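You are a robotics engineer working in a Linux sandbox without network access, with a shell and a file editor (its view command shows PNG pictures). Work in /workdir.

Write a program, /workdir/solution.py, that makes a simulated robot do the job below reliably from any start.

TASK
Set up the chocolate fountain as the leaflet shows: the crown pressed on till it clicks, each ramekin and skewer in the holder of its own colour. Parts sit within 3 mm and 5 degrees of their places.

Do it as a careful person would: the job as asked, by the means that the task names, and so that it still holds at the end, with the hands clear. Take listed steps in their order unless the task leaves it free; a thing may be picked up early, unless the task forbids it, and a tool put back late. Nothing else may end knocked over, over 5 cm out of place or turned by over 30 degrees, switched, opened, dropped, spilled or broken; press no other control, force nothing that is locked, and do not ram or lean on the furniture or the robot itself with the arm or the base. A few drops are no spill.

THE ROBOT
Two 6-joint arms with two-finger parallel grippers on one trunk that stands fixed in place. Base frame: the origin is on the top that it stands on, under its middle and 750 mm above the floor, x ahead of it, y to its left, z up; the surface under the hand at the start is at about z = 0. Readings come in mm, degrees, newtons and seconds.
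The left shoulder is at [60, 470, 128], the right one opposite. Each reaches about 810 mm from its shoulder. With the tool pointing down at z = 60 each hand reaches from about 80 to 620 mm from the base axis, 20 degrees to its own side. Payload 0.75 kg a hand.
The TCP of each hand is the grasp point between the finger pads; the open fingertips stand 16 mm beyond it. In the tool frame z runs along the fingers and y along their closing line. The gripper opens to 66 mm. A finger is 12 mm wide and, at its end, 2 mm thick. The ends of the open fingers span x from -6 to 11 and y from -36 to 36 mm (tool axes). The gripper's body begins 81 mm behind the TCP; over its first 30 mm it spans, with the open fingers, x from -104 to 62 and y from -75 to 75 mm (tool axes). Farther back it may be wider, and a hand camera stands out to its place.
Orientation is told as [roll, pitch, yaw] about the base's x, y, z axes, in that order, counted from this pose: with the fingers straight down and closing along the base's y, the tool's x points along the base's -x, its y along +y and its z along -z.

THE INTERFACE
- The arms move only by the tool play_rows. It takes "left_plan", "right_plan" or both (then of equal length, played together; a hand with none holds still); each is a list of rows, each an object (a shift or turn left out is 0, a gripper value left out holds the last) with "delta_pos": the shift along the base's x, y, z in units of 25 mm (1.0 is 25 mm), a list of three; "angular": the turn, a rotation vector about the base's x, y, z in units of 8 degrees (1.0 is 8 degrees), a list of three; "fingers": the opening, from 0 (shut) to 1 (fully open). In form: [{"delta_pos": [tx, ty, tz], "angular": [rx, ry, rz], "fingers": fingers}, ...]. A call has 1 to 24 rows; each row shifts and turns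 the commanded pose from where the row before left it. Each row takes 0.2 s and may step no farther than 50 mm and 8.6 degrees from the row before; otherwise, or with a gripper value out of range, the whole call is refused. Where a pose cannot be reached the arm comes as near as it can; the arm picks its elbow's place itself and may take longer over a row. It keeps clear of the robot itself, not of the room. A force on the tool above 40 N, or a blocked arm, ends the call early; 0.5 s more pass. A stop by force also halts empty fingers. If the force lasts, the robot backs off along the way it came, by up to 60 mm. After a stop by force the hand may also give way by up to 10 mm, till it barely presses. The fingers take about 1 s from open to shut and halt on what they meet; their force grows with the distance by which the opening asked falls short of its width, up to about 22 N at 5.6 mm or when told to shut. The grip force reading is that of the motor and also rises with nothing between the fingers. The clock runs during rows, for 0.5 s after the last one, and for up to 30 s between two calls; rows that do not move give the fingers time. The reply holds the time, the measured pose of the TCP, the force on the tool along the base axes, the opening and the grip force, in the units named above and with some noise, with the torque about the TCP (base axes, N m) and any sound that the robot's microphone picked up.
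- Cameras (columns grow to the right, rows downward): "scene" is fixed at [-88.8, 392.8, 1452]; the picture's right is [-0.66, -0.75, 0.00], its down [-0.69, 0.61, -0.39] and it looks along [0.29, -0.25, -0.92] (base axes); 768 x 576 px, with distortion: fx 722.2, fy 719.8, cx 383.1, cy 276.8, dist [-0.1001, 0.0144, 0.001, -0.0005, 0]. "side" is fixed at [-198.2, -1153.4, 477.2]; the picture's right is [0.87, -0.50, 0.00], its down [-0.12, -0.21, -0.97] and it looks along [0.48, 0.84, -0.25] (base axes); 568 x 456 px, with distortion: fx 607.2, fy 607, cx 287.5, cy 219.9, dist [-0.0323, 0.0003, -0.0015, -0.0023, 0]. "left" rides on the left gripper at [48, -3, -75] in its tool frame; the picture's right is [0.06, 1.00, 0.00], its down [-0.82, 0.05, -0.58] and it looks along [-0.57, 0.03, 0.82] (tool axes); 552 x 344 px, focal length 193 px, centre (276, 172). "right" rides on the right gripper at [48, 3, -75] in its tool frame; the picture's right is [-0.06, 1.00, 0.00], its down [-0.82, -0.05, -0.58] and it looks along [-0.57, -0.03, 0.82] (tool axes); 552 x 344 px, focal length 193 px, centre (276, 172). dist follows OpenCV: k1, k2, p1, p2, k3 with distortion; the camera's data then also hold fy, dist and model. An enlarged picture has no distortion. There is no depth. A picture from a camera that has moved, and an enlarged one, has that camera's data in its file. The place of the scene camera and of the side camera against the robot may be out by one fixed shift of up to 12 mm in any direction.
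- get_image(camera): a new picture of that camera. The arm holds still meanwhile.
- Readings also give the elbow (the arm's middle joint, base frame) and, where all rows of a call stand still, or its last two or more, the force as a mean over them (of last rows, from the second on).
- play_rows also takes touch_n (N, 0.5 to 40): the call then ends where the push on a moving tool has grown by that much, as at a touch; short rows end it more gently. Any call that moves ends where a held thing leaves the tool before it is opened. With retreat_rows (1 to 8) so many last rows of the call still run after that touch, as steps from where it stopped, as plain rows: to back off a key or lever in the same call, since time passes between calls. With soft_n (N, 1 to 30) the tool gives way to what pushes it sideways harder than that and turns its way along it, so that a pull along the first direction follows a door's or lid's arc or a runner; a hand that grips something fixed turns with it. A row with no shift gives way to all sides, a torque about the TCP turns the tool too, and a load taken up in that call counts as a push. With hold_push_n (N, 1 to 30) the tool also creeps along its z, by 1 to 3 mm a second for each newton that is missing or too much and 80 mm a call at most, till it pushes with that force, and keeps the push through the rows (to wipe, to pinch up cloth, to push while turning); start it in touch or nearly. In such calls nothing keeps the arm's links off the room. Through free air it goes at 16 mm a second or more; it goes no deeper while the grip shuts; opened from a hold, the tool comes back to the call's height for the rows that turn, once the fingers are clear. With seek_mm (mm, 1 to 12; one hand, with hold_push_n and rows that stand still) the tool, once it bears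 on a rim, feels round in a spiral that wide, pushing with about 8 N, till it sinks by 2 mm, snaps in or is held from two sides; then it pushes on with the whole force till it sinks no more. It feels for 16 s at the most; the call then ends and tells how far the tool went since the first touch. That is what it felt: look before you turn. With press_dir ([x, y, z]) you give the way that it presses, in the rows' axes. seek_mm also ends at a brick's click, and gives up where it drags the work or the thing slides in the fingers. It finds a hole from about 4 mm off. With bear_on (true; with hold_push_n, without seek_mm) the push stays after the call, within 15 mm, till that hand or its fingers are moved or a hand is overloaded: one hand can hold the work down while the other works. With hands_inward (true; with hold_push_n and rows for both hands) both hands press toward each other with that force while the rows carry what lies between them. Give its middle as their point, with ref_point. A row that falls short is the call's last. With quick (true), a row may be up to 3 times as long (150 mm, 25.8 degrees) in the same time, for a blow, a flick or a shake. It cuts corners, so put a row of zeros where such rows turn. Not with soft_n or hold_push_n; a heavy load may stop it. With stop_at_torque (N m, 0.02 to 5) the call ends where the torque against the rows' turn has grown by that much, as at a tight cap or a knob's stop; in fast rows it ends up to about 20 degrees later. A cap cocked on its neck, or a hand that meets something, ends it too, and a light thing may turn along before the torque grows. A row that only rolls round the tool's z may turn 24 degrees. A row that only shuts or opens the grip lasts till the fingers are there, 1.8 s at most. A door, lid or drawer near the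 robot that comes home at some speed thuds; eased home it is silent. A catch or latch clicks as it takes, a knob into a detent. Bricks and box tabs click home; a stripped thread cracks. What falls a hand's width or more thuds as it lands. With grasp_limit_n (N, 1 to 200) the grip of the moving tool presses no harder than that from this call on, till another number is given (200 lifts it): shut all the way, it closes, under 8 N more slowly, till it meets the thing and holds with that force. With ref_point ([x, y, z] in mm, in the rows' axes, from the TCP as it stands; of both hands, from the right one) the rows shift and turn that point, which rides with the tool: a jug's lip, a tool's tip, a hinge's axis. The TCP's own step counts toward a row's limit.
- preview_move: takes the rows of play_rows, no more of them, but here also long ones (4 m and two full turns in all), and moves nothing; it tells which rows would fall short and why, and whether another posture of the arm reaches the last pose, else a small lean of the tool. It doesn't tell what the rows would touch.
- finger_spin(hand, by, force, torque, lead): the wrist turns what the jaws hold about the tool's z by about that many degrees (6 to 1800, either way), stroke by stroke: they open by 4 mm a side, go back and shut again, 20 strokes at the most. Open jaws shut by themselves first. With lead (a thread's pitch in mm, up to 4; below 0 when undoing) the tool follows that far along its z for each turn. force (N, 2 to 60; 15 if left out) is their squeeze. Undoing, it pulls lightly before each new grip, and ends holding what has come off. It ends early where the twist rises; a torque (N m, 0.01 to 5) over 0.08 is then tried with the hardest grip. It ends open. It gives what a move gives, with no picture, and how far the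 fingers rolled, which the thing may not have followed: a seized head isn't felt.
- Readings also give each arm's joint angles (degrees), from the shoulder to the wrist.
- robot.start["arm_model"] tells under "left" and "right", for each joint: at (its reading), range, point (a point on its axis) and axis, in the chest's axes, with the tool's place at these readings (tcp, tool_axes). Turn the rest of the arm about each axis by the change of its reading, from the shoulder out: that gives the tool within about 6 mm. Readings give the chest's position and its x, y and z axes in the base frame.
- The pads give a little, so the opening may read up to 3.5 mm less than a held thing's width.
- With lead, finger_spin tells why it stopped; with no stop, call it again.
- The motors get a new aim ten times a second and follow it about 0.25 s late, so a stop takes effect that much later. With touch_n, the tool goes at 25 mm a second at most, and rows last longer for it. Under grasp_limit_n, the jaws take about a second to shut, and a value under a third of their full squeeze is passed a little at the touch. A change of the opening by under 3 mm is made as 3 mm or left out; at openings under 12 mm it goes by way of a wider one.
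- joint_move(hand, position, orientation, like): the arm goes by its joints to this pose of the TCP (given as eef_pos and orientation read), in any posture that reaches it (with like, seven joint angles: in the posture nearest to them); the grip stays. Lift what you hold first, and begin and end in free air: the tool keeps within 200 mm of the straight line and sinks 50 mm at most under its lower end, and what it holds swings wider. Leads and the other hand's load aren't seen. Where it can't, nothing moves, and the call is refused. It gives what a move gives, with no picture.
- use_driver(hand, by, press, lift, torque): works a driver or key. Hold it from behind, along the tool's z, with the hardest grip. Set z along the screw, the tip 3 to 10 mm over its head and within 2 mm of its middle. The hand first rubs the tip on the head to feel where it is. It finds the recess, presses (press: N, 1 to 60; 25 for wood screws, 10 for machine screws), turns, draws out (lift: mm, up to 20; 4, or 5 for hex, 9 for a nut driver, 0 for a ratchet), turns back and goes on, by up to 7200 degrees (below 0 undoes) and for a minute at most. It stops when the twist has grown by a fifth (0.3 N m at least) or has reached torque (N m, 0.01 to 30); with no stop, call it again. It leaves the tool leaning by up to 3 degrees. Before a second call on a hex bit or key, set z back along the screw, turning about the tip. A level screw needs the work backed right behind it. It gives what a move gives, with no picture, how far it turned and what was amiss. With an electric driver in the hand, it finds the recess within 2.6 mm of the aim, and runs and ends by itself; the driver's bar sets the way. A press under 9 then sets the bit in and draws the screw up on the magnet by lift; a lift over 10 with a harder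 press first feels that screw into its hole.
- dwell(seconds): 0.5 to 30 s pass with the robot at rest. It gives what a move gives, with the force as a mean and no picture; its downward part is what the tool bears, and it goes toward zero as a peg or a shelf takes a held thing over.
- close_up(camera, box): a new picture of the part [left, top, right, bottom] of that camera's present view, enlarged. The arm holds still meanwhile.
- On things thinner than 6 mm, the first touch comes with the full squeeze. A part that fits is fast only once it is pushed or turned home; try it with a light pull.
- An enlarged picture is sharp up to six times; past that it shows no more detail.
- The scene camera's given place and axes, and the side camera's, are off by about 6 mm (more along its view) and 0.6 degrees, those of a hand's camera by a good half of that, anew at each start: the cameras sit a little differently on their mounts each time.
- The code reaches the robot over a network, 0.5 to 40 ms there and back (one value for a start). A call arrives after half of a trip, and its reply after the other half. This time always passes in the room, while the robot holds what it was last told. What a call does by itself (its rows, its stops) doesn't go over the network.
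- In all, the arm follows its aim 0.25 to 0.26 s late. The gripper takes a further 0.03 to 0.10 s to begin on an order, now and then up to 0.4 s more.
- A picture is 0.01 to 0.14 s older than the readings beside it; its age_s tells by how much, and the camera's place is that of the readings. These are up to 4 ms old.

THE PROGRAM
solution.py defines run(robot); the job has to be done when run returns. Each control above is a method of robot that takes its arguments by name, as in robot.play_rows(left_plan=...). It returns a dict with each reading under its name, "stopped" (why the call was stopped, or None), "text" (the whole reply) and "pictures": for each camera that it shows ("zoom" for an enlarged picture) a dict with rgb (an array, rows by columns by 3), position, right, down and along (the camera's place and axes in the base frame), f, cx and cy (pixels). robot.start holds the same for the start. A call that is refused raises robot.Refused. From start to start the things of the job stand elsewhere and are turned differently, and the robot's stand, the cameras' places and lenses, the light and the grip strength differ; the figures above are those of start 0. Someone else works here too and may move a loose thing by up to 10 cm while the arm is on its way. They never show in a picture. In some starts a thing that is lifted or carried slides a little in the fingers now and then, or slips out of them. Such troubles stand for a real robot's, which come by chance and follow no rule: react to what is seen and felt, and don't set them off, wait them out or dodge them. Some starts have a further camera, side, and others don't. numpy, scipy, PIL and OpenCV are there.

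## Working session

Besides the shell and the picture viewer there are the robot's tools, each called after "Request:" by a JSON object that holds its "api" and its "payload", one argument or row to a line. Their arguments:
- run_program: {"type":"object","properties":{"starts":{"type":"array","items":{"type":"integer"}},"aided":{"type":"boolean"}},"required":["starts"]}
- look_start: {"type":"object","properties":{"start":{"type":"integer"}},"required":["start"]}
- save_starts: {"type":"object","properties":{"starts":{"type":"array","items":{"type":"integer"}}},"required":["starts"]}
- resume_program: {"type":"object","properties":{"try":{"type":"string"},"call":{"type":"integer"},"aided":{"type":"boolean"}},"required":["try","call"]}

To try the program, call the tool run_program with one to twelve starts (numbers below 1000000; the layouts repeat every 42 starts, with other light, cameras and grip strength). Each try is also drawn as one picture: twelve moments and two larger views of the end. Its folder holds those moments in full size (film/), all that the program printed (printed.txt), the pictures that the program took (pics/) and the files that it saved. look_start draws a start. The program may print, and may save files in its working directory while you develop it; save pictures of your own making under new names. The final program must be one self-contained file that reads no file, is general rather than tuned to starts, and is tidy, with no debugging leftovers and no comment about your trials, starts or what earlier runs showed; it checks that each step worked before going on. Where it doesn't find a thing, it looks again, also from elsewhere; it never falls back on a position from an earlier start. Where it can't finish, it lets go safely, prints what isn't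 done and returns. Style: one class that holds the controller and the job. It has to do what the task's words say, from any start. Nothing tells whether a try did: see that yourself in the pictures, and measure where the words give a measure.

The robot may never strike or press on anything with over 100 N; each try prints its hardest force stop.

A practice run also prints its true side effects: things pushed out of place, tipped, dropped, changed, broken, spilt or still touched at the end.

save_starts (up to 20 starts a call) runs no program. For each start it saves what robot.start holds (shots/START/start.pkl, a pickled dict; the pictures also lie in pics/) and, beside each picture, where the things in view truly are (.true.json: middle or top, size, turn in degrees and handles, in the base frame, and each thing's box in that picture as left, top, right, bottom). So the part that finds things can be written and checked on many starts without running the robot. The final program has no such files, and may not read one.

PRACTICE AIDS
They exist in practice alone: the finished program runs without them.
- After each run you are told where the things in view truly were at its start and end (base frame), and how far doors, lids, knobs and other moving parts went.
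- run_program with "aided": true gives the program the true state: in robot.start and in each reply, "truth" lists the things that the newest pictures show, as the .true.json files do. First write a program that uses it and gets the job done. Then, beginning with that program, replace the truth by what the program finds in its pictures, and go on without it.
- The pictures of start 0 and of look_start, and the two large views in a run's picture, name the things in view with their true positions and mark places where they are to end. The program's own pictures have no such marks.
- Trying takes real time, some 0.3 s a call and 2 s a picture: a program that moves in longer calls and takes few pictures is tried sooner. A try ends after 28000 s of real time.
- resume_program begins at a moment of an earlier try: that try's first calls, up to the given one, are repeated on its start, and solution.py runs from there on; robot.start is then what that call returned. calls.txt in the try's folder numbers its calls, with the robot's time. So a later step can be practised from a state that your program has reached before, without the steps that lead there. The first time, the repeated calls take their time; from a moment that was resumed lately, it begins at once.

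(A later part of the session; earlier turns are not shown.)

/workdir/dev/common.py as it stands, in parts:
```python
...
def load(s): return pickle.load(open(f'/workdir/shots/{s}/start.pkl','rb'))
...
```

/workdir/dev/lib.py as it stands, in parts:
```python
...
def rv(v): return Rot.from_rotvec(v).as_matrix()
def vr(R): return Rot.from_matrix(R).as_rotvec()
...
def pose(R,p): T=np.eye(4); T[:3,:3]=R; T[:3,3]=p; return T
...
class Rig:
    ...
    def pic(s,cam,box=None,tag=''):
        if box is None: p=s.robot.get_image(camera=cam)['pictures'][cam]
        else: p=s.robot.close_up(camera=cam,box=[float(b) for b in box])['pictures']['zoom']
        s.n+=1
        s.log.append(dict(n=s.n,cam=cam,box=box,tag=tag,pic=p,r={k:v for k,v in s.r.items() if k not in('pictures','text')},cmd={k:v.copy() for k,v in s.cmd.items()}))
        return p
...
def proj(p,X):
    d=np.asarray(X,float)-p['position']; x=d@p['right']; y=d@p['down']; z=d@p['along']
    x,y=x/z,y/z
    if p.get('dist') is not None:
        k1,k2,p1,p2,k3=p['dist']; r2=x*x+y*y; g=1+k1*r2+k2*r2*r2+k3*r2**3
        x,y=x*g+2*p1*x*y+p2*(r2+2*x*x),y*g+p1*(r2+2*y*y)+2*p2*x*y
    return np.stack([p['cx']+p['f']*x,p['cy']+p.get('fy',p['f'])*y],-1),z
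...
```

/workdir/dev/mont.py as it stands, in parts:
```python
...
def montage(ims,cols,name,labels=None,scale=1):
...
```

View /workdir/dev/a.png

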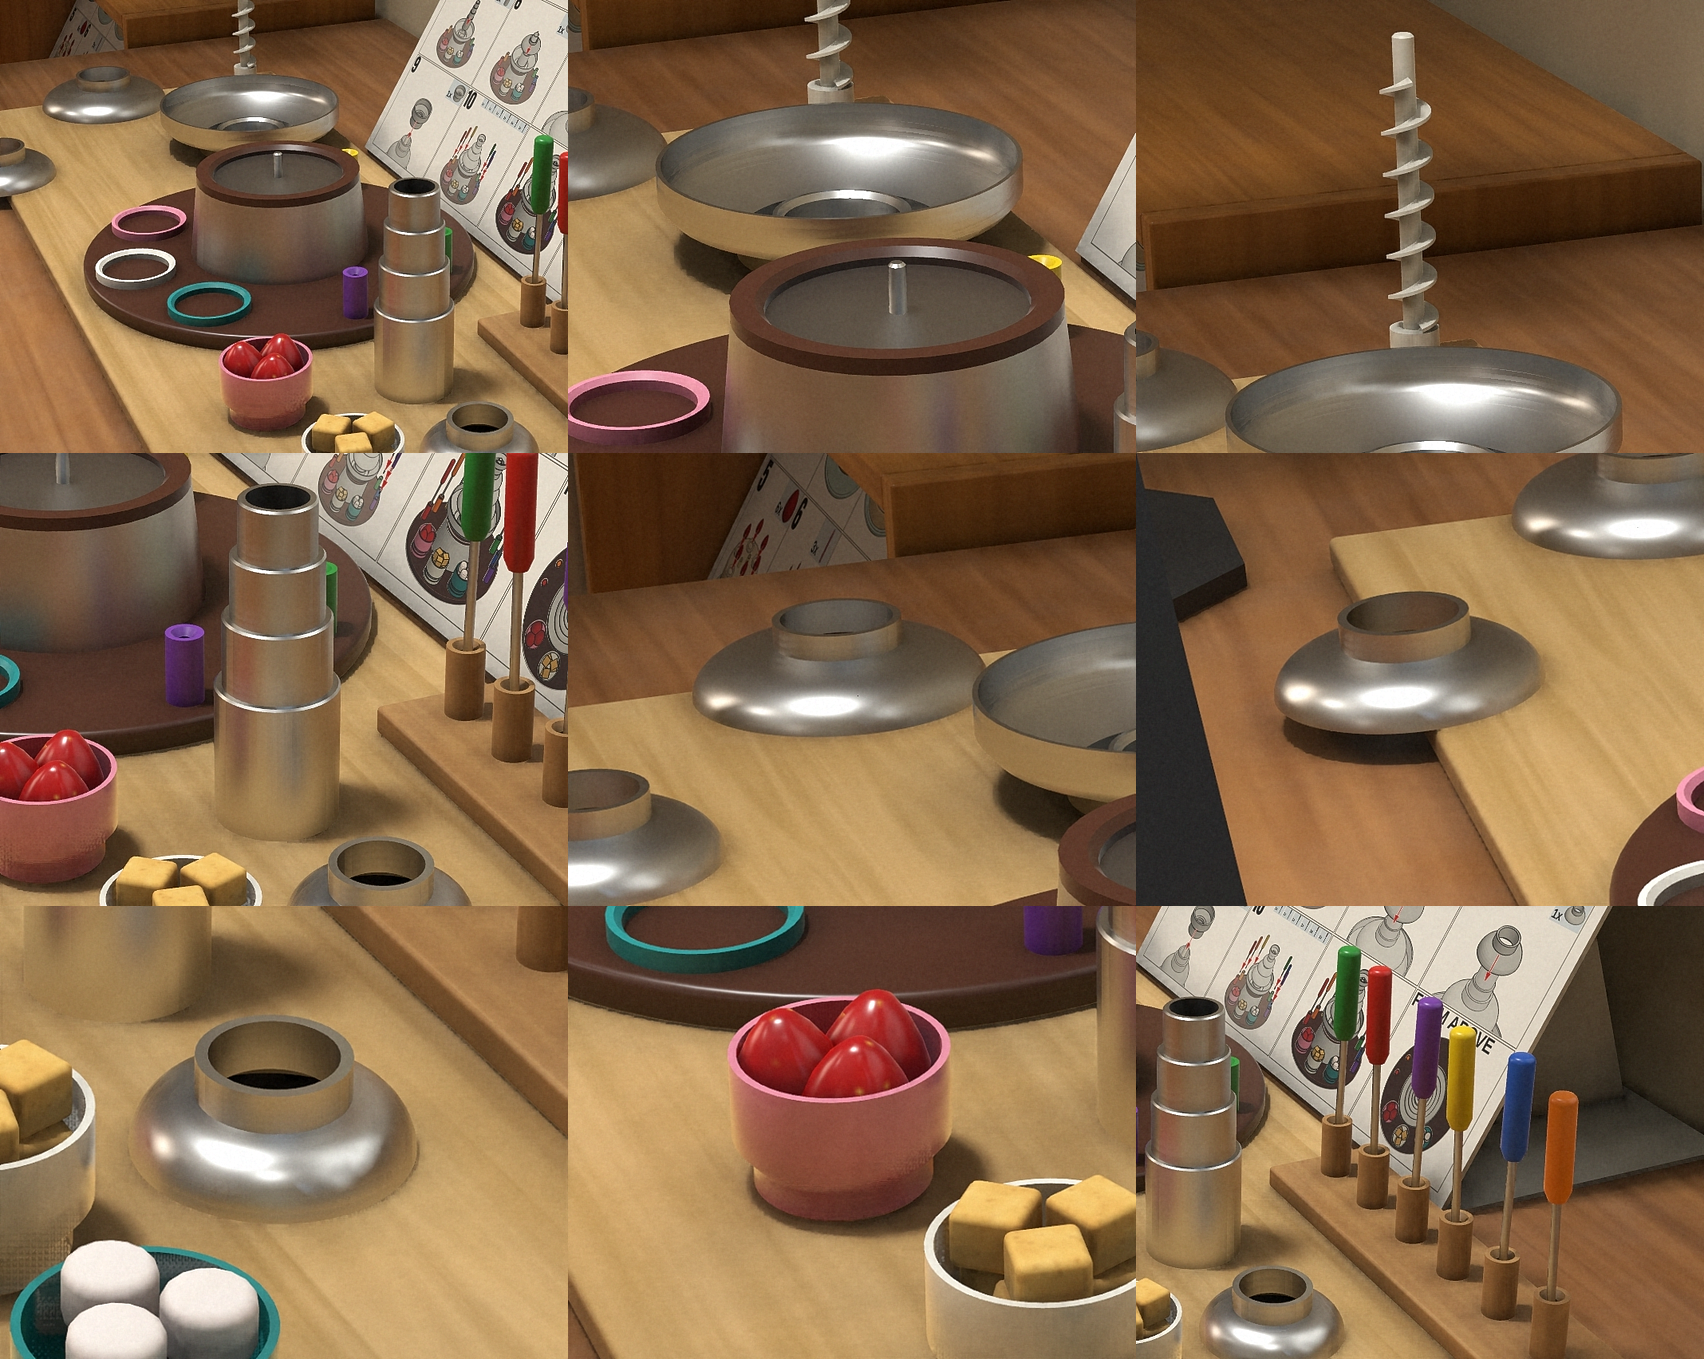

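View /workdir/dev/b.png

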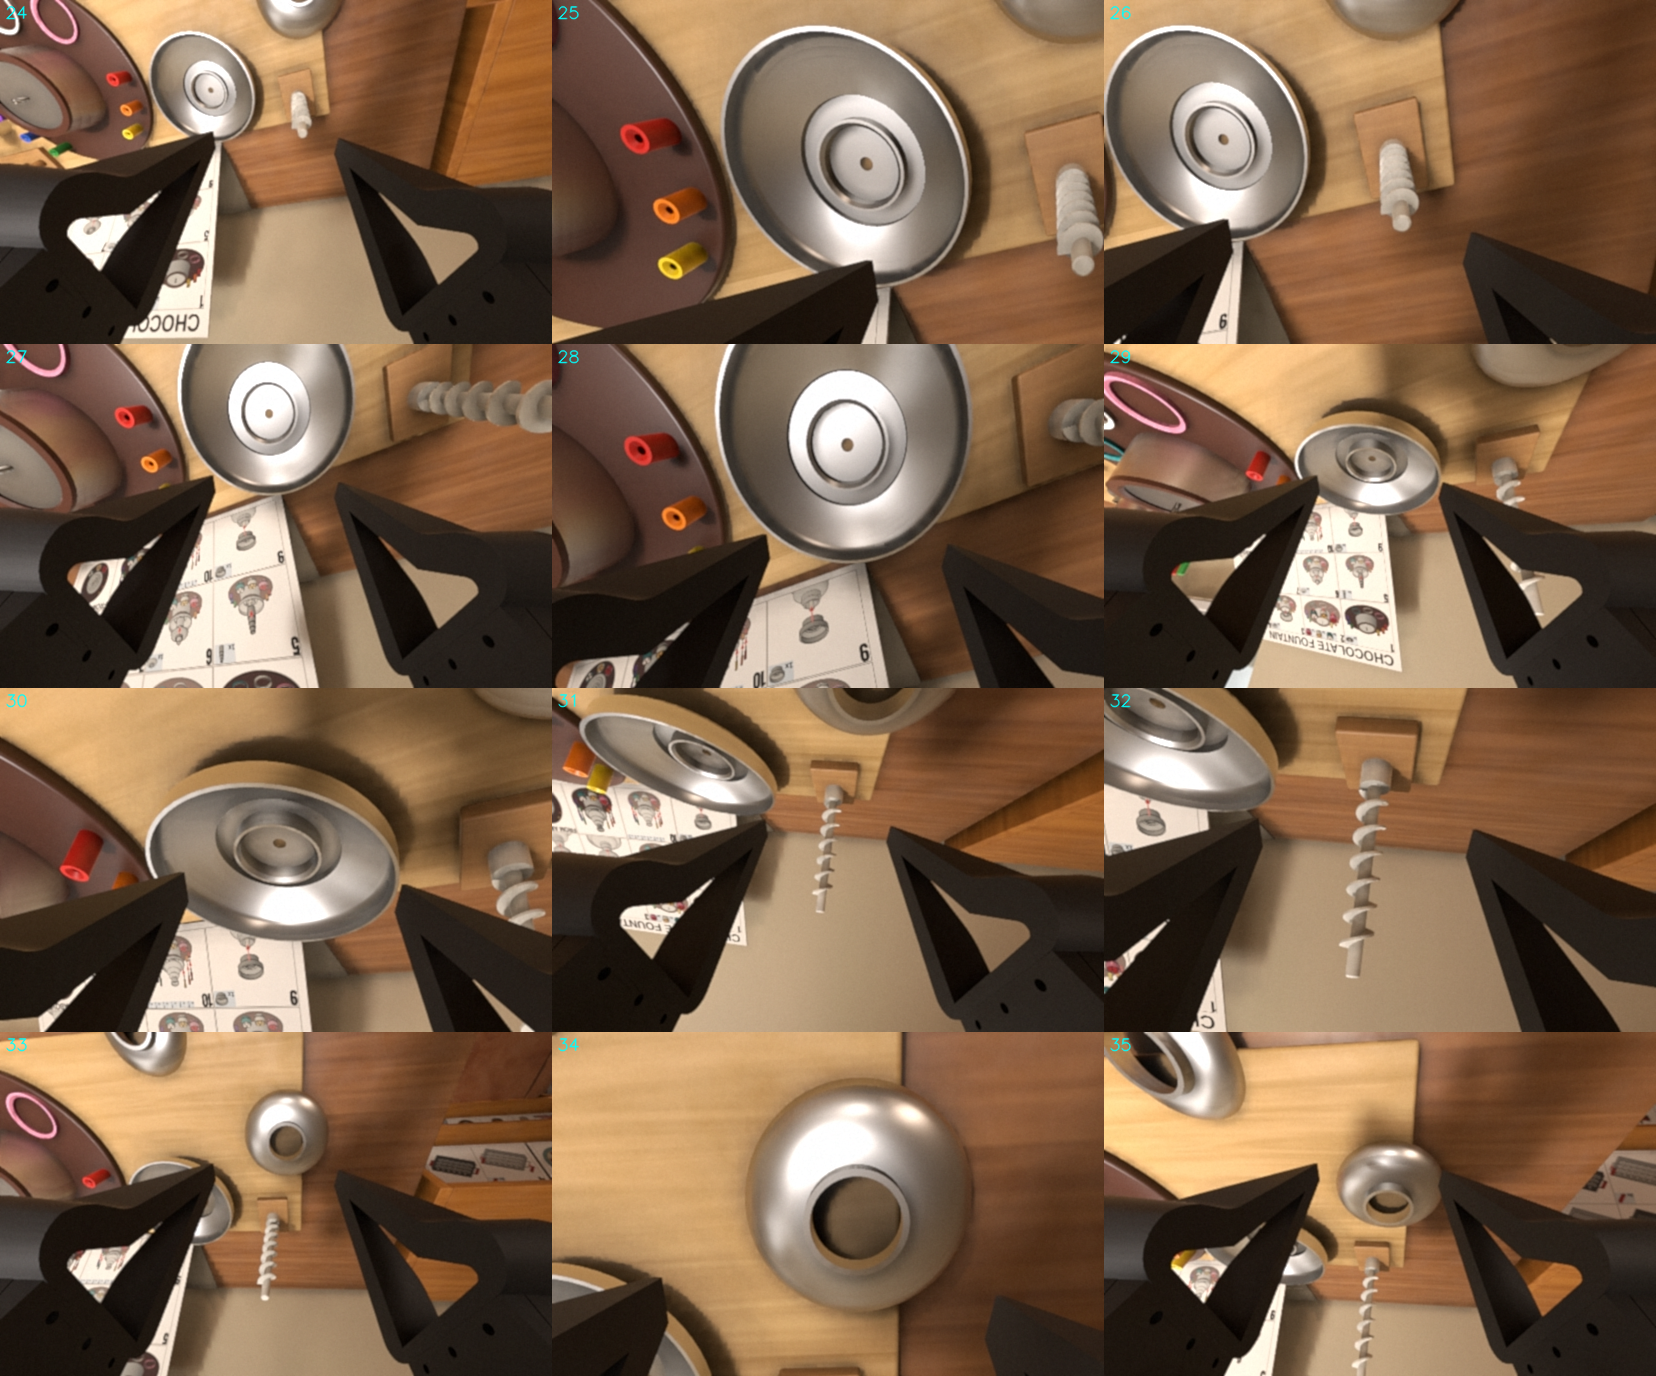

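```bash
cd /workdir/dev; cat > vis.py <<'EOF'
import numpy as np, cv2, math
from lib import rv, vr, pose, Rz, Ry

def inv(T):
    return pose(T[:3,:3].T, -T[:3,:3].T@T[:3,3])
def apply(T,X): return X@T[:3,:3].T+T[:3,3]
def twist(d,c):
    R=rv(d[3:]); return pose(R,c-R@c+d[:3])

class Lathe:
    """Turned solid. profile rows: r, z, weight of the circle's edge, weight of the outline of the wall that follows."""
    def __init__(s, profile, at=(0,0,0), name=''):
        s.P=np.array(profile,float); s.at=np.array(at,float); s.name=name
    def edges(s, eye, gap):
        e=eye-s.at; P=s.P; X=[];M=[];W=[];I=[]
        rho=math.hypot(e[0],e[1]); a0=math.atan2(e[1],e[0])
        for i,(r,z,wc,ws) in enumerate(P):
            if wc>0:
                n=int(np.clip(2*np.pi*r/gap,10,150)); a=(np.arange(n)+0.37*i)*2*np.pi/n
                c,sn=np.cos(a),np.sin(a)
                x=np.stack([r*c,r*sn,np.full(n,z)],1)
                m=np.cross(x-e,np.stack([-sn,c,0*c],1))
                X.append(x);M.append(m);W.append(np.full(n,wc));I.append(np.tile([i,i,0.],(n,1)))
            if ws>0 and i+1<len(P):
                dr,dz=P[i+1,:2]-P[i,:2]
                if abs(dz)<1e-6: continue
                k=(r-dr/dz*(z-e[2]))/max(rho,1e-6)
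                if abs(k)>=1: continue
                n=max(1,int(math.hypot(dr,dz)/gap+.5)); t=(np.arange(n)+.5)/n
                for a in (a0+math.acos(k),a0-math.acos(k)):
                    c,sn=math.cos(a),math.sin(a)
                    X.append(np.stack([(r+t*dr)*c,(r+t*dr)*sn,z+t*dz],1)); M.append(np.tile([dz*c,dz*sn,-dr],(n,1))); W.append(np.full(n,ws)); I.append(np.stack([0*t+i,0*t+i+1,t],1))
        if not X: return np.zeros((0,3)),np.zeros((0,3)),np.zeros(0),np.zeros((0,3))
        return np.concatenate(X)+s.at,np.concatenate(M),np.concatenate(W),np.concatenate(I)
    def hides(s, eye, X, skip=1.0):
        e=eye-s.at; X=X-s.at; D=e-X; L=np.linalg.norm(D,axis=1); D=D/L[:,None]
        P=s.P; c=np.array([0,0,(P[:,1].min()+P[:,1].max())/2]); rad=np.hypot(P[:,0],P[:,1]-c[2]).max()
        t=np.clip(((c-X)*D).sum(1),0,L); near=np.linalg.norm(X+t[:,None]*D-c,axis=1)<rad
        out=np.zeros(len(X),bool)
        if not near.any(): return out
        X=X[near];D=D[near];L=L[near][:,None]
        r0,z0=P[:-1,0],P[:-1,1]; dr,dz=np.diff(P[:,0]),np.diff(P[:,1]); dz=np.where(abs(dz)<1e-2,1e-2,dz)
        k=dr/dz; u=r0+k*(X[:,2:]-z0); v=k*D[:,2:]
        a=(D[:,:2]**2).sum(1)[:,None]-v*v; b=(X[:,:2]*D[:,:2]).sum(1)[:,None]-u*v; cc=(X[:,:2]**2).sum(1)[:,None]-u*u
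        disc=b*b-a*cc; q=np.sqrt(np.maximum(disc,0)); a=np.where(abs(a)<1e-9,1e-9,a); hit=np.zeros(len(X),bool)
        for sg in (-1,1):
            t=(-b+sg*q)/a; f=(X[:,2:]+t*D[:,2:]-z0)/dz
            hit|=((disc>1e-6)&(t>skip)&(t<L)&(f>=0)&(f<=1)).any(1)
        out[near]=hit; return out

class View:
    def __init__(s,pic,T=None):
        s.rgb=pic['rgb']; s.f=pic['f']; s.c=np.array([pic['cx'],pic['cy']])-0.5
        R=np.stack([pic['right'],pic['down'],pic['along']],1); U,_,V=np.linalg.svd(R)
        s.T=pose(U@V,pic['position']) if T is None else T
        s.img=np.log(s.rgb.astype(np.float32)+25); s._maps={}; s._sm={}
        s.size=np.array(s.rgb.shape[1::-1])
    def smooth(s,sig):
        if sig not in s._sm: s._sm[sig]=cv2.GaussianBlur(s.img,(0,0),sig)
        return s._sm[sig]
    def pix(s,Xc): return Xc[...,:2]/np.maximum(Xc[...,2:],1)*s.f+s.c
    def ridges(s):
        if 'r' not in s._maps:
            g=s.smooth(1.2); gx=cv2.Sobel(g,cv2.CV_32F,1,0)/8; gy=cv2.Sobel(g,cv2.CV_32F,0,1)/8
            def dot(a,b): 
                am,bm=a.mean(2),b.mean(2); return am*bm+4*((a*b).mean(2)-am*bm)
            a,b,c=(cv2.GaussianBlur(x,(0,0),0.8) for x in (dot(gx,gx),dot(gx,gy),dot(gy,gy)))
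            mag=np.sqrt(np.hypot(a-c,2*b)); ang=0.5*np.arctan2(2*b,a-c)
            y,x=np.indices(mag.shape,np.float32); cs,sn=np.cos(ang),np.sin(ang)
            peak=(mag>=cv2.remap(mag,x+cs,y+sn,1))&(mag>=cv2.remap(mag,x-cs,y-sn,1))
            floor=max(4*np.median(mag),0.008)
            s._maps['r']=(peak*(mag**2/(mag**2+floor**2))).astype(np.float32),ang,floor
        return s._maps['r']
    def maps(s,spread):
        if spread not in s._maps:
            w,ang,_=s.ridges(); out=np.zeros((12,)+w.shape,np.float32); k=cv2.getStructuringElement(cv2.MORPH_ELLIPSE,(2*spread+1,)*2)
            for b in range(12):
                d=abs((ang-b*np.pi/12+np.pi/2)%np.pi-np.pi/2)
                m=cv2.GaussianBlur(cv2.dilate(w*np.clip(1.6-d/0.2,0,1),k),(0,0),0.7*spread)
                out[b]=m
            out-=0.6*cv2.blur(out.transpose(1,2,0),(31,31)).transpose(2,0,1)
            s._maps[spread]=out
        return s._maps[spread]

def samples(view, bodies, others=(), gap=7):
    """bodies: list of (solids, T).  Gives camera-frame points, plane normals, weights, ids."""
    X=[];M=[];W=[];I=[]; Ci=inv(view.T)
    for bi,(solids,T) in enumerate(bodies):
        A=Ci@T; eye=inv(A)[:3,3]
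        for si,so in enumerate(solids):
            x,m,w,ids=so.edges(eye,gap*np.linalg.norm(eye-so.at-[0,0,so.P[:,1].mean()])/view.f)
            X.append(apply(A,x));M.append(m@A[:3,:3].T);W.append(w);I.append(np.c_[np.full(len(w),bi),np.full(len(w),si),ids])
    X,M,W,I=map(np.concatenate,(X,M,W,I))
    u=view.pix(X); ok=(X[:,2]>15)&(u>3).all(1)&(u<view.size-4).all(1)
    X,M,W,I=X[ok],M[ok],W[ok],I[ok]; ok=np.ones(len(X),bool)
    for solids,T in list(bodies)+list(others):
        B=inv(Ci@T); Y=apply(B,X)
        for so in solids: ok&=~so.hides(B[:3,3],Y)
    if getattr(view,'mask',None) is not None:
        u=view.pix(X).astype(int); ok&=~view.mask[u[:,1],u[:,0]]
    X,M,W,I=X[ok],M[ok],W[ok],I[ok]
    return X,M/np.linalg.norm(M[:,:2],axis=1)[:,None],W,I

def profile(view,X,M,reach):
    u=view.pix(X); n=M[:,:2]; t=np.stack([-n[:,1],n[:,0]],1); d=np.arange(-reach-1,reach+1.01,0.5)
    g=view.smooth(0.8); p=0
    for k in (-2,0,2):
        q=(u+k*t)[:,None]+d[None,:,None]*n[:,None]; q=q.astype(np.float32)
        p=p+cv2.remap(g,q[...,0],q[...,1],cv2.INTER_LINEAR,borderMode=cv2.BORDER_REPLICATE)/3
    gr=p[:,2:]-p[:,:-2]; m=gr.mean(2); mag=np.sqrt(m*m+4*np.maximum((gr*gr).mean(2)-m*m,0))
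    a,b,c=mag[:,:-2],mag[:,1:-1],mag[:,2:]; peak=(b>a)&(b>=c); floor=view.ridges()[2]
    pos=d[2:-2]+0.25*(a-c)/np.minimum(a-2*b+c,-1e-9)*peak
    st=peak*b*b/(b*b+floor*floor)
    k=np.argsort(-st,1)[:,:5]
    return np.take_along_axis(pos,k,1),np.take_along_axis(st,k,1)

def jac(view,X,M,centre):
    """pixels along the normal per world twist of the body about centre"""
    R=view.T[:3,:3]; m=(M*(view.f/X[:,2:]))@R.T
    return np.c_[m,np.cross(apply(view.T,X)-centre,m)]

def match(pos,st,pred,sig):
    g=st*np.exp(-0.5*((pos-pred[:,None])/sig)**2); tot=g.sum(1)
    return (g*pos).sum(1)/np.maximum(tot,1e-9), tot/(tot+0.25), g.max(1)

def search(view,bodies,centre,cov,others=(),spreads=(6,3,2),n=3000,keep=4,gap=12):
    X,M,W,_=samples(view,bodies,others,gap)
    if len(X)<10: return [np.zeros(6)]
    rng=np.random.default_rng(0)
    if len(X)>250: k=rng.choice(len(X),250,replace=False); X,M,W=X[k],M[k],W[k]
    b=np.round(np.arctan2(M[:,1],M[:,0])*12/np.pi).astype(int)%12
    Y=(apply(view.T,X)-centre).astype(np.float32); Ci=inv(view.T); Lc=np.linalg.cholesky(cov+1e-12*np.eye(6))
    J=jac(view,X,M,centre)@Lc; H=J.T@J/len(X); ev,V=np.linalg.eigh(H)
    def score(Z,spread):
        D=Z@Lc.T; R=(Ci[:3,:3]@rv(D[:,3:])).astype(np.float32); t=apply(Ci,centre+D[:,:3]).astype(np.float32)
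        u=np.rint(view.pix(Y@R.transpose(0,2,1)+t[:,None])).astype(np.int32)
        ok=(u>=0).all(2)&(u<view.size).all(2); u=u*ok[...,None]
        return (view.maps(spread)[b,u[...,1],u[...,0]]*ok)@W/W.sum()-0.004*(Z*Z).sum(1)
    def best(Z,sc,k,dist):
        out=[];E=Z@V*np.sqrt(np.maximum(ev,0)); sc=sc.copy()
        for _ in range(k):
            i=sc.argmax()
            if sc[i]==-np.inf: break
            out.append(i); sc[np.linalg.norm(E-E[i],axis=1)<dist]=-np.inf
        return Z[out]
    wide=np.sqrt(np.maximum(ev,1e-9))
    Z=rng.normal(size=(n,6))*np.where(wide>spreads[0],1.1,0.5)@V.T; Z[0]=0
    Z=best(Z,score(Z,spreads[0]),24,spreads[0])
    for sp in spreads:
        for it in range(3):
            step=np.minimum(sp*0.7**it/wide,0.5); C=Z[:,None]+rng.normal(size=(len(Z),40,6))*step@V.T; C[:,0]=Z
            sc=score(C.reshape(-1,6),sp).reshape(len(Z),-1); Z=C[np.arange(len(Z)),sc.argmax(1)]
        Z=best(Z,sc.max(1),max(keep,len(Z)//2),sp*0.5)
    return list(Z[:keep]@Lc.T)

def refine(views,bodies,centre,cov,d0=None,others=(),sigs=(3,2,1.2,0.8)):
    d=np.zeros(6) if d0 is None else d0.copy(); P=np.linalg.inv(cov+1e-12*np.eye(6))
    for rnd in (sigs[:2],sigs[2:]):
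        G=twist(d,centre); B=[(so,G@T) for so,T in bodies]; data=[]
        for v in views:
            X,M,W,_=samples(v,B,others)
            if len(X): data.append((jac(v,X,M,centre+d[:3]),W)+profile(v,X,M,int(2.5*rnd[0]+2)))
        if not data: return d,0.,cov,0
        J,W,pos,st=(np.concatenate(x) for x in zip(*data)); e=np.zeros(6)
        for sig in np.repeat(rnd,4):
            z,w,top=match(pos,st,J@e,sig); ww=W*w/(sig*sig)*0.3
            H=J.T@(J*ww[:,None])+P; e=np.linalg.solve(H,J.T@(ww*z)-P@d)
        d=np.r_[d[:3]+e[:3],vr(rv(e[3:])@rv(d[3:]))]
    top=match(pos,st,J@e,1.0)[2]
    return d,float(top@W/W.sum()),np.linalg.inv(H),len(W)

def fit(view,bodies,centre,cov,others=(),**kw):
    res=[refine([view],bodies,centre,cov,d,others) for d in search(view,bodies,centre,cov,others,**kw)]
    P=np.linalg.inv(cov+1e-12*np.eye(6))
    return max(res,key=lambda r:r[1]-0.003*r[0]@P@r[0])

def draw(view,bodies,others=(),scale=1,gap=5):
    im=cv2.resize(view.rgb,None,fx=scale,fy=scale,interpolation=cv2.INTER_CUBIC)
    X,M,W,I=samples(view,bodies,others,gap)
    for u in (view.pix(X)+.5)*scale-.5: cv2.circle(im,tuple(np.rint(u*16).astype(int).tolist()),10,(0,255,0),-1,cv2.LINE_AA,4)
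    return im
EOF
cat > models0.py <<'EOF'
from vis import *
def polar(r,a,z=0): return (r*math.cos(math.radians(a)),r*math.sin(math.radians(a)),z)
PROF=dict(
plate=[(0,0,0,0),(138,0,1,1),(138,9,1,0),(137,10,0,0),(62,10,1,1),(57,64,1,1),(57,68,1,0),(49,68,1,0),(46,64,1,0),(3,64,0,1),(3,83,0,0),(2,84,1,0),(0,84,0,0)],
ring=[(27.3,10,1,1),(27.3,16,1,0),(25.5,16,.5,0),(23.7,14,.5,0),(23.7,10,1,0)],
tube=[(8,10,1,1),(8,40,1,0),(5,40,1,0),(2.7,37,1,0),(2.7,10,0,0)],
basin=[(0,0,0,0),(44,0,1,1),(44,10,0,1),(76,28,1,1),(76,40,1,0),(74,40,1,0),(74,29,.5,0),(42,12,1,0),(42,2,1,0),(29,2,1,1),(29,14,1,0),(27,14,1,0),(24.7,11,1,0),(24.7,2,1,0),(4.5,2,1,0),(4.5,0,0,0)],
auger=[(0,0,0,0),(10,0,1,1),(10,18,1,0),(4,18,0,1),(4,141,0,0),(3.5,142,1,0),(0,142,0,0)],
tower=[(0,0,0,0),(24,0,1,1),(24,51,1,0),(23,52,1,0),(21,52,0,1),(21,83,1,0),(20,84,1,0),(18,84,0,1),(18,105,1,0),(17,106,1,0),(15,106,0,1),(15,129,1,0),(14,130,1,0),(12,130,1,0),(12,0,0,0)],
large=[(22,12,0,0),(55,0,0,0),(57,0,1,1),(54,5,0,1),(48,10,0,1),(38,15,0,1),(25,18,1,1),(25,29,1,0),(21.6,29,1,0),(21.6,12,1,0)],
medium=[(19,10,0,0),(43,0,0,0),(45,0,1,1),(43,4,0,1),(38,9,0,1),(31,13,0,1),(22,15,1,1),(22,26,1,0),(18.6,26,1,0),(18.6,10,1,0)],
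small=[(16,8,0,0),(32,0,0,0),(34,0,1,1),(32.5,4,0,1),(29,8,0,1),(24,11,0,1),(19,13,1,1),(19,24,1,0),(15.6,24,1,0),(15.6,10,1,0)],
ramekin=[(0,0,0,0),(22,0,1,1),(23,1,0,1),(23,9,0,1),(27,14,1,1),(27,35,1,0),(25,35,1,0),(25,30,0,0),(0,30,0,0)],
skewer=[(0,0,0,1),(2,4,0,1),(2,78,0,1),(6,81,1,1),(6,125,0,1),(4,128,0,0),(0,128,0,0)],
)
PAR=dict(ring_r=102,tube_r=122,ring_a=[135,180,225],tube_a=[90,70,50,-50,-70,-90])
def build(PROF,PAR):
    M={k:[Lathe(v,name=k)] for k,v in PROF.items()}
    M['base']=M['plate']+[Lathe(PROF['ring'],polar(PAR['ring_r'],a),'ring') for a in PAR['ring_a']]+[Lathe(PROF['tube'],polar(PAR['tube_r'],a),'tube') for a in PAR['tube_a']]
    return M
EOF
cat > t1.py <<'EOF'
from models0 import *; from mont import *
import time
M=build(PROF,PAR)
L=pickle.load(open('../runs/006_start4/log.pkl','rb'))
B=pose(np.eye(3),[347,21,12]); ims=[]
for i in (1,13,61,65,40,42):
    v=View(L[i]['pic']); t=time.time()
    hand=L[i]['cam'] in('left','right')
    c=v.T[:3,3]; cov=np.diag(([5]*3+[0.05]*3) if hand else ([8]*3+[0.008]*3))**2
    d,sc,C,n=fit(v,[(M['base'],B)],c,cov,spreads=(10,6,3,2))
    print(i,d[:3],np.degrees(d[3:]),sc,n,time.time()-t)
    ims.append(draw(v,[(M['base'],twist(d,c)@B)],scale=768/v.size[0]))
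montage(ims,2,'a.png')
EOF
python3 t1.py
```

```text
1 [16.75 -5.73  4.06] [ 0.15  0.48 -0.08] 0.4780827057575445 1388 0.895200252532959
13 [-6.37 -2.09  5.37] [ 0.35 -0.34 -0.06] 0.39347721026156635 940 0.5438599586486816
61 [ 8.47 -3.12  1.78] [-0.63  1.49 -1.07] 0.44577988797141804 771 0.41943955421447754
65 [4.13 2.44 0.12] [-1.28  0.86 -0.97] 0.4420331655659962 584 0.46246862411499023
40 [ -4.56 -13.05  -2.5 ] [ 3.3  -3.5   0.76] 0.38272222365118375 664 0.39830827713012695
42 [ 2.01 -8.16 -0.82] [ 2.67 -3.55 -2.84] 0.44801674572760186 649 0.3851604461669922
```

View /workdir/dev/a.png

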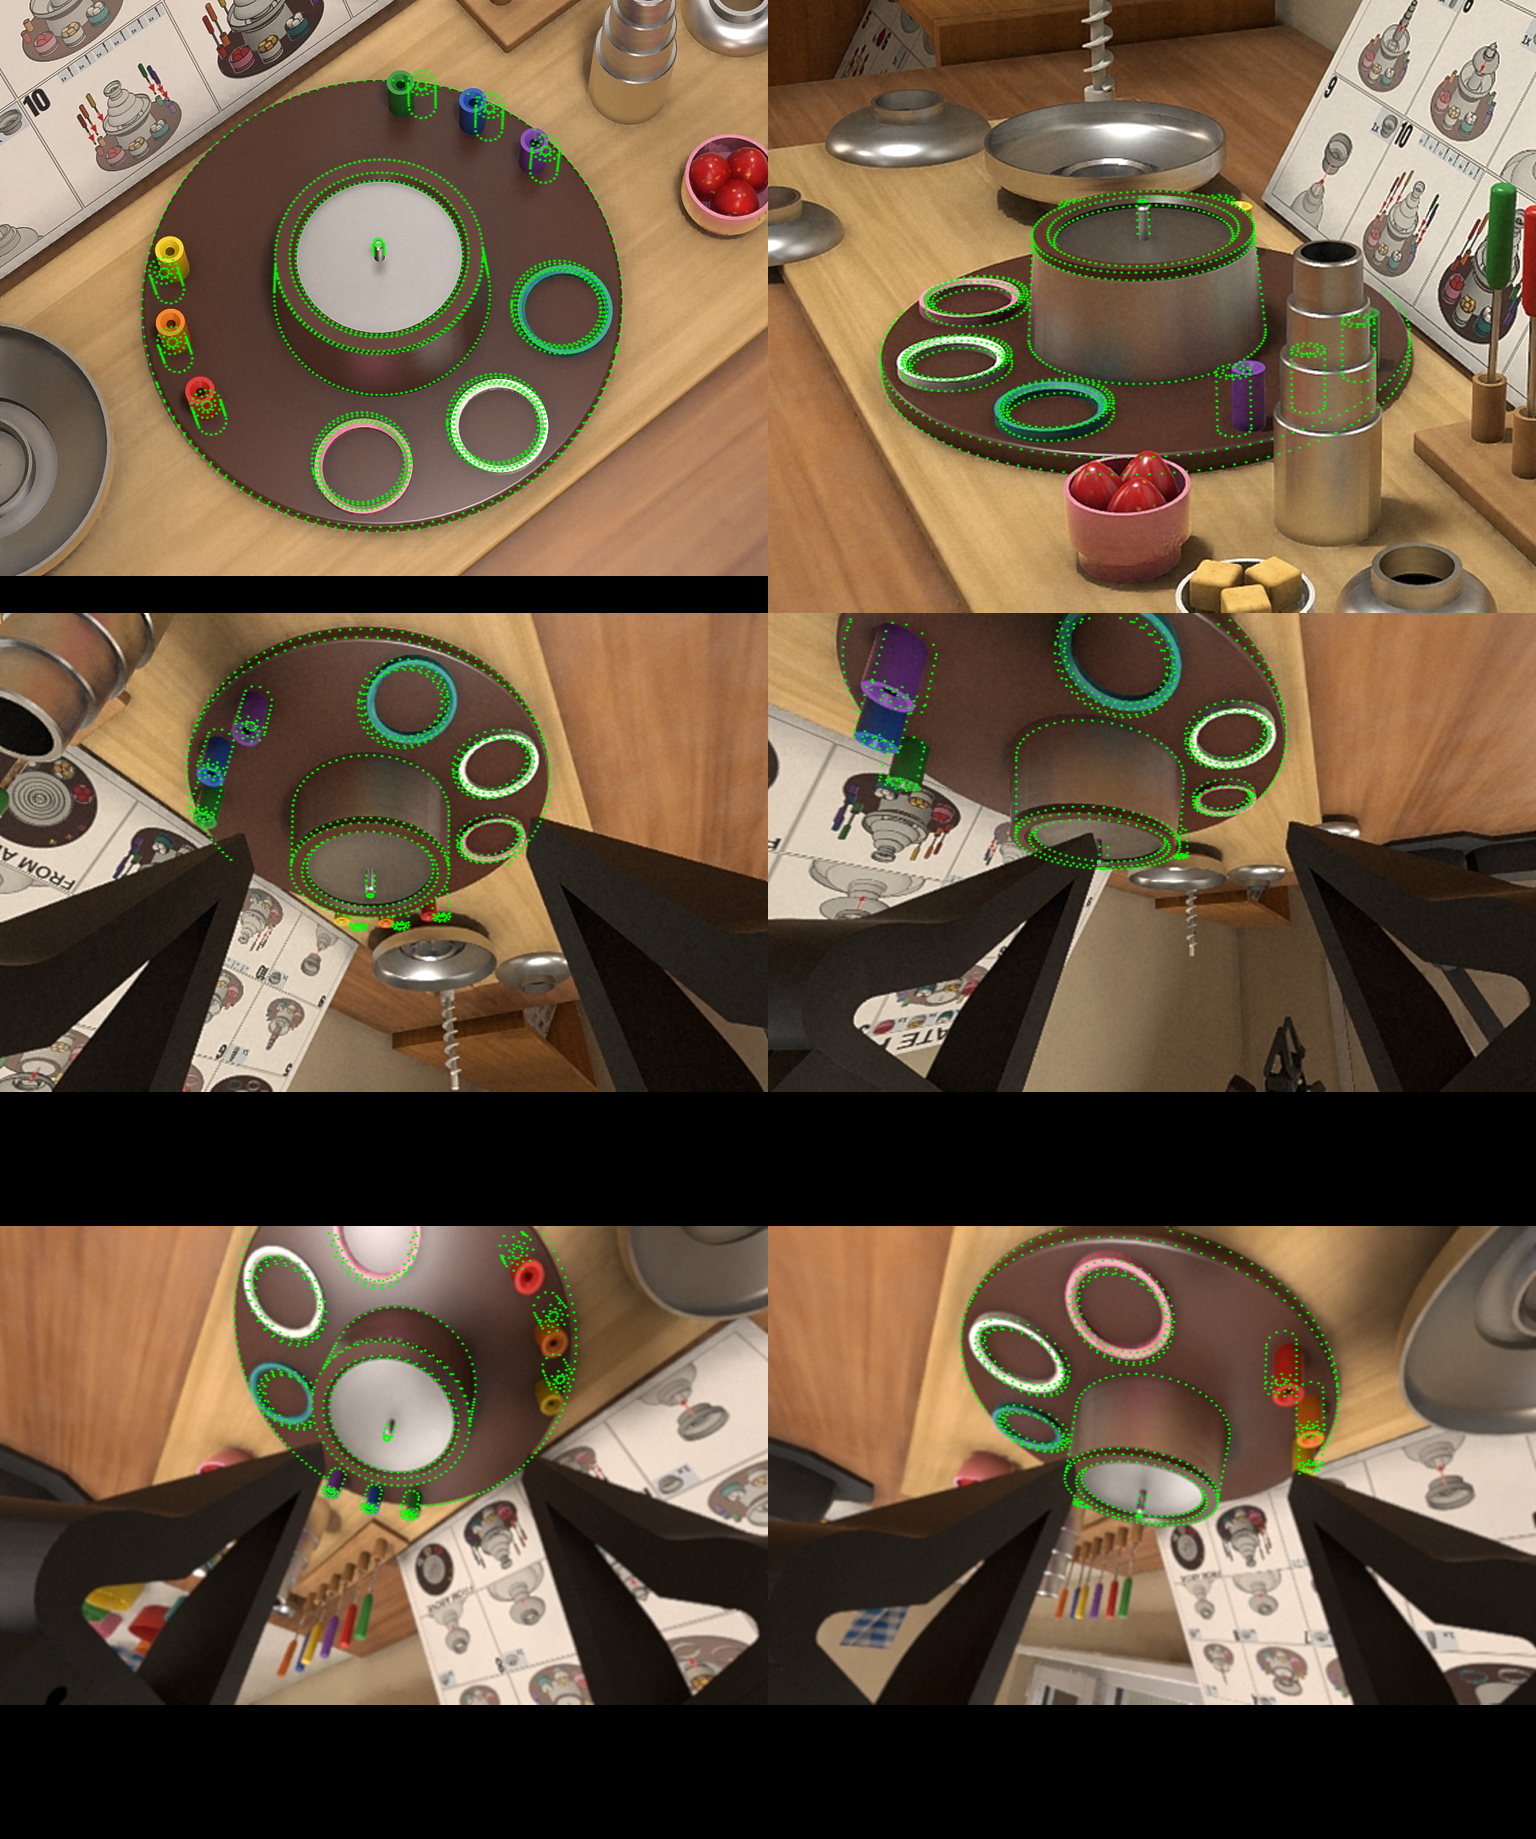

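```bash
cd /workdir/dev; cat > bundle.py <<'EOF'
from models0 import *; from mont import *
def ties(P):
    P=np.array(P,float); idx=-np.ones((len(P),2),int); n=0
    for c in (0,1):
        for i in range(len(P)):
            if c==0 and P[i,0]==0: continue
            if i and P[i,c]==P[i-1,c] and idx[i-1,c]>=0: idx[i,c]=idx[i-1,c]
            else: idx[i,c]=n; n+=1
    return idx,n
def adjust(PROF,PAR,obs,names,fixed,sigs=(3,3,2,2,1.5,1.5,1,1,.8,.8),verbose=True,prior=1.5):
    """obs: list of [view, bodyname, T, others]; names: profiles that are free; fixed: {name:[(vertex,col)]}"""
    off={};n=0;IDX={}
    for k in names: IDX[k],m=ties(PROF[k]); off[k]=n; n+=m
    n+=2
    PROF={k:np.array(v,float) for k,v in PROF.items()}; PAR=dict(PAR); tot=np.zeros(n)
    for sig in sigs:
        M=build(PROF,PAR); H=np.eye(n)/prior**2; g=-tot/prior**2; keep=[]; scs=[]
        for k in names:
            for vi,c in fixed.get(k,[]): j=off[k]+IDX[k][vi,c]; H[j,j]+=1e9
        for o in obs:
            v,bn,T,oth=o; X,Mn,W,I=samples(v,[(M[bn],T)],oth,gap=5)
            c=T[:3,3]; J=jac(v,X,Mn,c); pos,st=profile(v,X,Mn,int(2.5*sig+2)); z,w,top=match(pos,st,np.zeros(len(X)),sig); w=w*W/sig**2
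            scs.append(match(pos,st,np.zeros(len(X)),1.0)[2]@W/W.sum())
            Y=apply(inv(T)@v.T,X); m=J[:,:3]@T[:3,:3]; S=np.zeros((len(X),n))
            for si,so in enumerate(M[bn]):
                sel=np.where(I[:,1]==si)[0]
                if so.name not in names or not len(sel): continue
                y=Y[sel]-so.at; rad=y[:,:2]/np.maximum(np.linalg.norm(y[:,:2],axis=1),1e-6)[:,None]
                dr=(rad*m[sel,:2]).sum(1); dz=m[sel,2]
                for vi,wt in ((I[sel,2].astype(int),1-I[sel,4]),(I[sel,3].astype(int),I[sel,4])):
                    for col,dd in ((0,dr),(1,dz)):
                        j=IDX[so.name][vi,col]; ok=j>=0; np.add.at(S,(sel[ok],off[so.name]+j[ok]),(wt*dd)[ok])
                if so.name in('ring','tube'): S[sel,n-2+(so.name=='tube')]=m[sel,:2]@so.at[:2]/np.linalg.norm(so.at[:2])
            A=J.T@(J*w[:,None])+np.diag([1/400]*3+[1/0.05**2]*3); B=J.T@(S*w[:,None]); a=J.T@(w*z); Ai=np.linalg.inv(A)
            H+=S.T@(S*w[:,None])-B.T@Ai@B; g+=S.T@(w*z)-B.T@Ai@a; keep.append((Ai,B,a,c))
        e=np.linalg.solve(H,g); tot+=e
        for o,(Ai,B,a,c) in zip(obs,keep): o[2]=twist(Ai@(a-B@e),c)@o[2]
        for k in names: PROF[k][:,:2]+=np.where(IDX[k]>=0,e[off[k]+IDX[k]],0)
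        PAR['ring_r']+=e[-2]; PAR['tube_r']+=e[-1]
    sd=np.sqrt(np.diag(np.linalg.inv(H)))
    if verbose:
        print('scores',np.round(scs,2))
        for k in names: print(k,' '.join('(%.1f%s,%.1f%s)'%(p[0],'?' if i[0]>=0 and sd[off[k]+i[0]]>.3 else '',p[1],'?' if sd[off[k]+i[1]]>.3 else '') for p,i in zip(PROF[k],IDX[k])))
        print(PAR['ring_r'],PAR['tube_r'])
    return PROF,PAR
def crop(v,bodies,size=380,others=(),pad=12):
    X=samples(v,bodies)[0]; u=v.pix(X); lo=u.min(0)-pad; hi=u.max(0)+pad; s=size/max(hi-lo)
    im=draw(v,bodies,others,scale=s,gap=7/s); lo=np.maximum(lo*s,0).astype(int); return im[lo[1]:lo[1]+size,lo[0]:lo[0]+size]
EOF
sed -i 's/ring_r=102,tube_r=122/ring_r=104,tube_r=122/; s/tube_a=\[90,70,50,-50,-70,-90\]/tube_a=[85,65,45,-45,-65,-85]/' models0.py
cat > t2.py <<'EOF'
from bundle import *
PROF['plate']=[(0,0,0,0),(138,0,1,1),(138,8,1,0),(136,10,0,0),(62,10,1,1),(56.5,62,1,1),(56.5,66,1,0),(49,66,1,0),(46,62,1,0),(3,62,0,1),(3,81,0,0),(2,82,1,0),(0,82,0,0)]
PROF['tube']=[(8,10,1,1),(8,38,1,0),(5,38,1,0),(2.7,35,1,0),(2.7,10,0,0)]
M=build(PROF,PAR)
L=pickle.load(open('../runs/006_start4/log.pkl','rb'))
B=pose(np.eye(3),[347,21,12]); obs=[]
for i in (1,13,14,16,61,63,65,40,42,44,25,28):
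    v=View(L[i]['pic'])
    hand=L[i]['cam'] in('left','right')
    c=v.T[:3,3]; cov=np.diag(([5]*3+[0.05]*3) if hand else ([8]*3+[0.008]*3))**2
    d,sc,C,n=fit(v,[(M['base'],B)],c,cov,spreads=(10,6,3,2))
    print(i,d[:3],np.degrees(d[3:]),sc,n)
    obs.append([v,'base',twist(d,c)@B,()])
P,Q=adjust(PROF,PAR,obs,['plate','ring','tube'],{'plate':[(1,0),(1,1)]})
P,Q=adjust(P,Q,obs,['plate','ring','tube'],{'plate':[(1,0),(1,1)]})
M=build(P,Q)
montage([draw(o[0],[(M['base'],o[2])],scale=640/o[0].size[0]) for o in [obs[k] for k in (0,2,3,6)]],2,'a.png')
EOF
python3 t2.py
```

```text
1 [14.66 -6.15  5.45] [ 0.23  0.37 -0.19] 0.5294087167052445 1383
13 [-10.44   6.54  11.57] [-0.11 -0.23 -0.37] 0.4342381958569129 937
14 [-0.19 -4.78 16.36] [0.1  0.12 0.18] 0.4558403850680791 724
16 [-18.06  -0.63   4.84] [ 0.89  0.43 -1.07] 0.3802591701210938 499
61 [-3.45  5.95  1.09] [-1.44  0.48 -3.03] 0.5364633676780594 759
63 [3.55 3.11 1.27] [-1.01  1.61 -2.17] 0.5146703951540342 496
65 [ 0.75  3.81 -1.2 ] [-0.93  1.   -2.2 ] 0.5557679107942833 563
40 [  3.17 -10.17  -4.29] [ 2.81 -2.97 -2.5 ] 0.4863883389889739 669
42 [-3.16 -8.47 -3.07] [ 2.54 -4.95 -2.77] 0.48014751797564115 644
44 [-3.64 -8.8   0.89] [ 3.89 -3.07 -1.45] 0.435970170475672 675
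25 [-3.95 -0.85  7.52] [ 3.79 -2.11 -1.95] 0.5420941270002163 228
28 [-2.78 -4.27  4.47] [ 3.97 -2.7  -2.09] 0.38524050462787834 252
scores [0.67 0.56 0.62 0.5  0.68 0.64 0.68 0.58 0.65 0.52 0.57 0.41]
plate (0.0,-0.0) (138.0,-0.0) (138.0,10.7) (136.0?,11.2) (63.2,11.2) (57.3,65.3) (57.3,71.2) (48.6,71.2) (45.7,67.9) (2.9,67.9) (2.9,81.0?) (1.8,84.5) (0.0,84.5)
ring (27.3,14.5) (27.3,17.5) (27.0,17.5) (22.8,14.7) (22.8,12.5)
tube (7.8,11.7) (7.8,41.6) (5.8,41.6) (2.1,37.2) (2.1,10.0?)
105.66046530532607 120.94100091769238
scores [0.64 0.65 0.84 0.55 0.71 0.68 0.75 0.6  0.69 0.55 0.59 0.42]
plate (0.0,-0.0) (138.0,-0.0) (138.0,11.0) (136.0?,11.6) (63.2,11.6) (57.3,65.9) (57.3,71.8) (48.7,71.8) (45.8,68.7) (2.9,68.7) (2.9,81.0?) (1.7,84.0) (0.0,84.0)
ring (27.5,17.3) (27.5,17.3) (27.5,17.3) (22.7,15.2) (22.7,15.2)
tube (7.9,11.9) (7.9,42.0) (6.7,42.0) (2.1,37.4) (2.1,10.0?)
105.65774609025375 120.96448568547059
```

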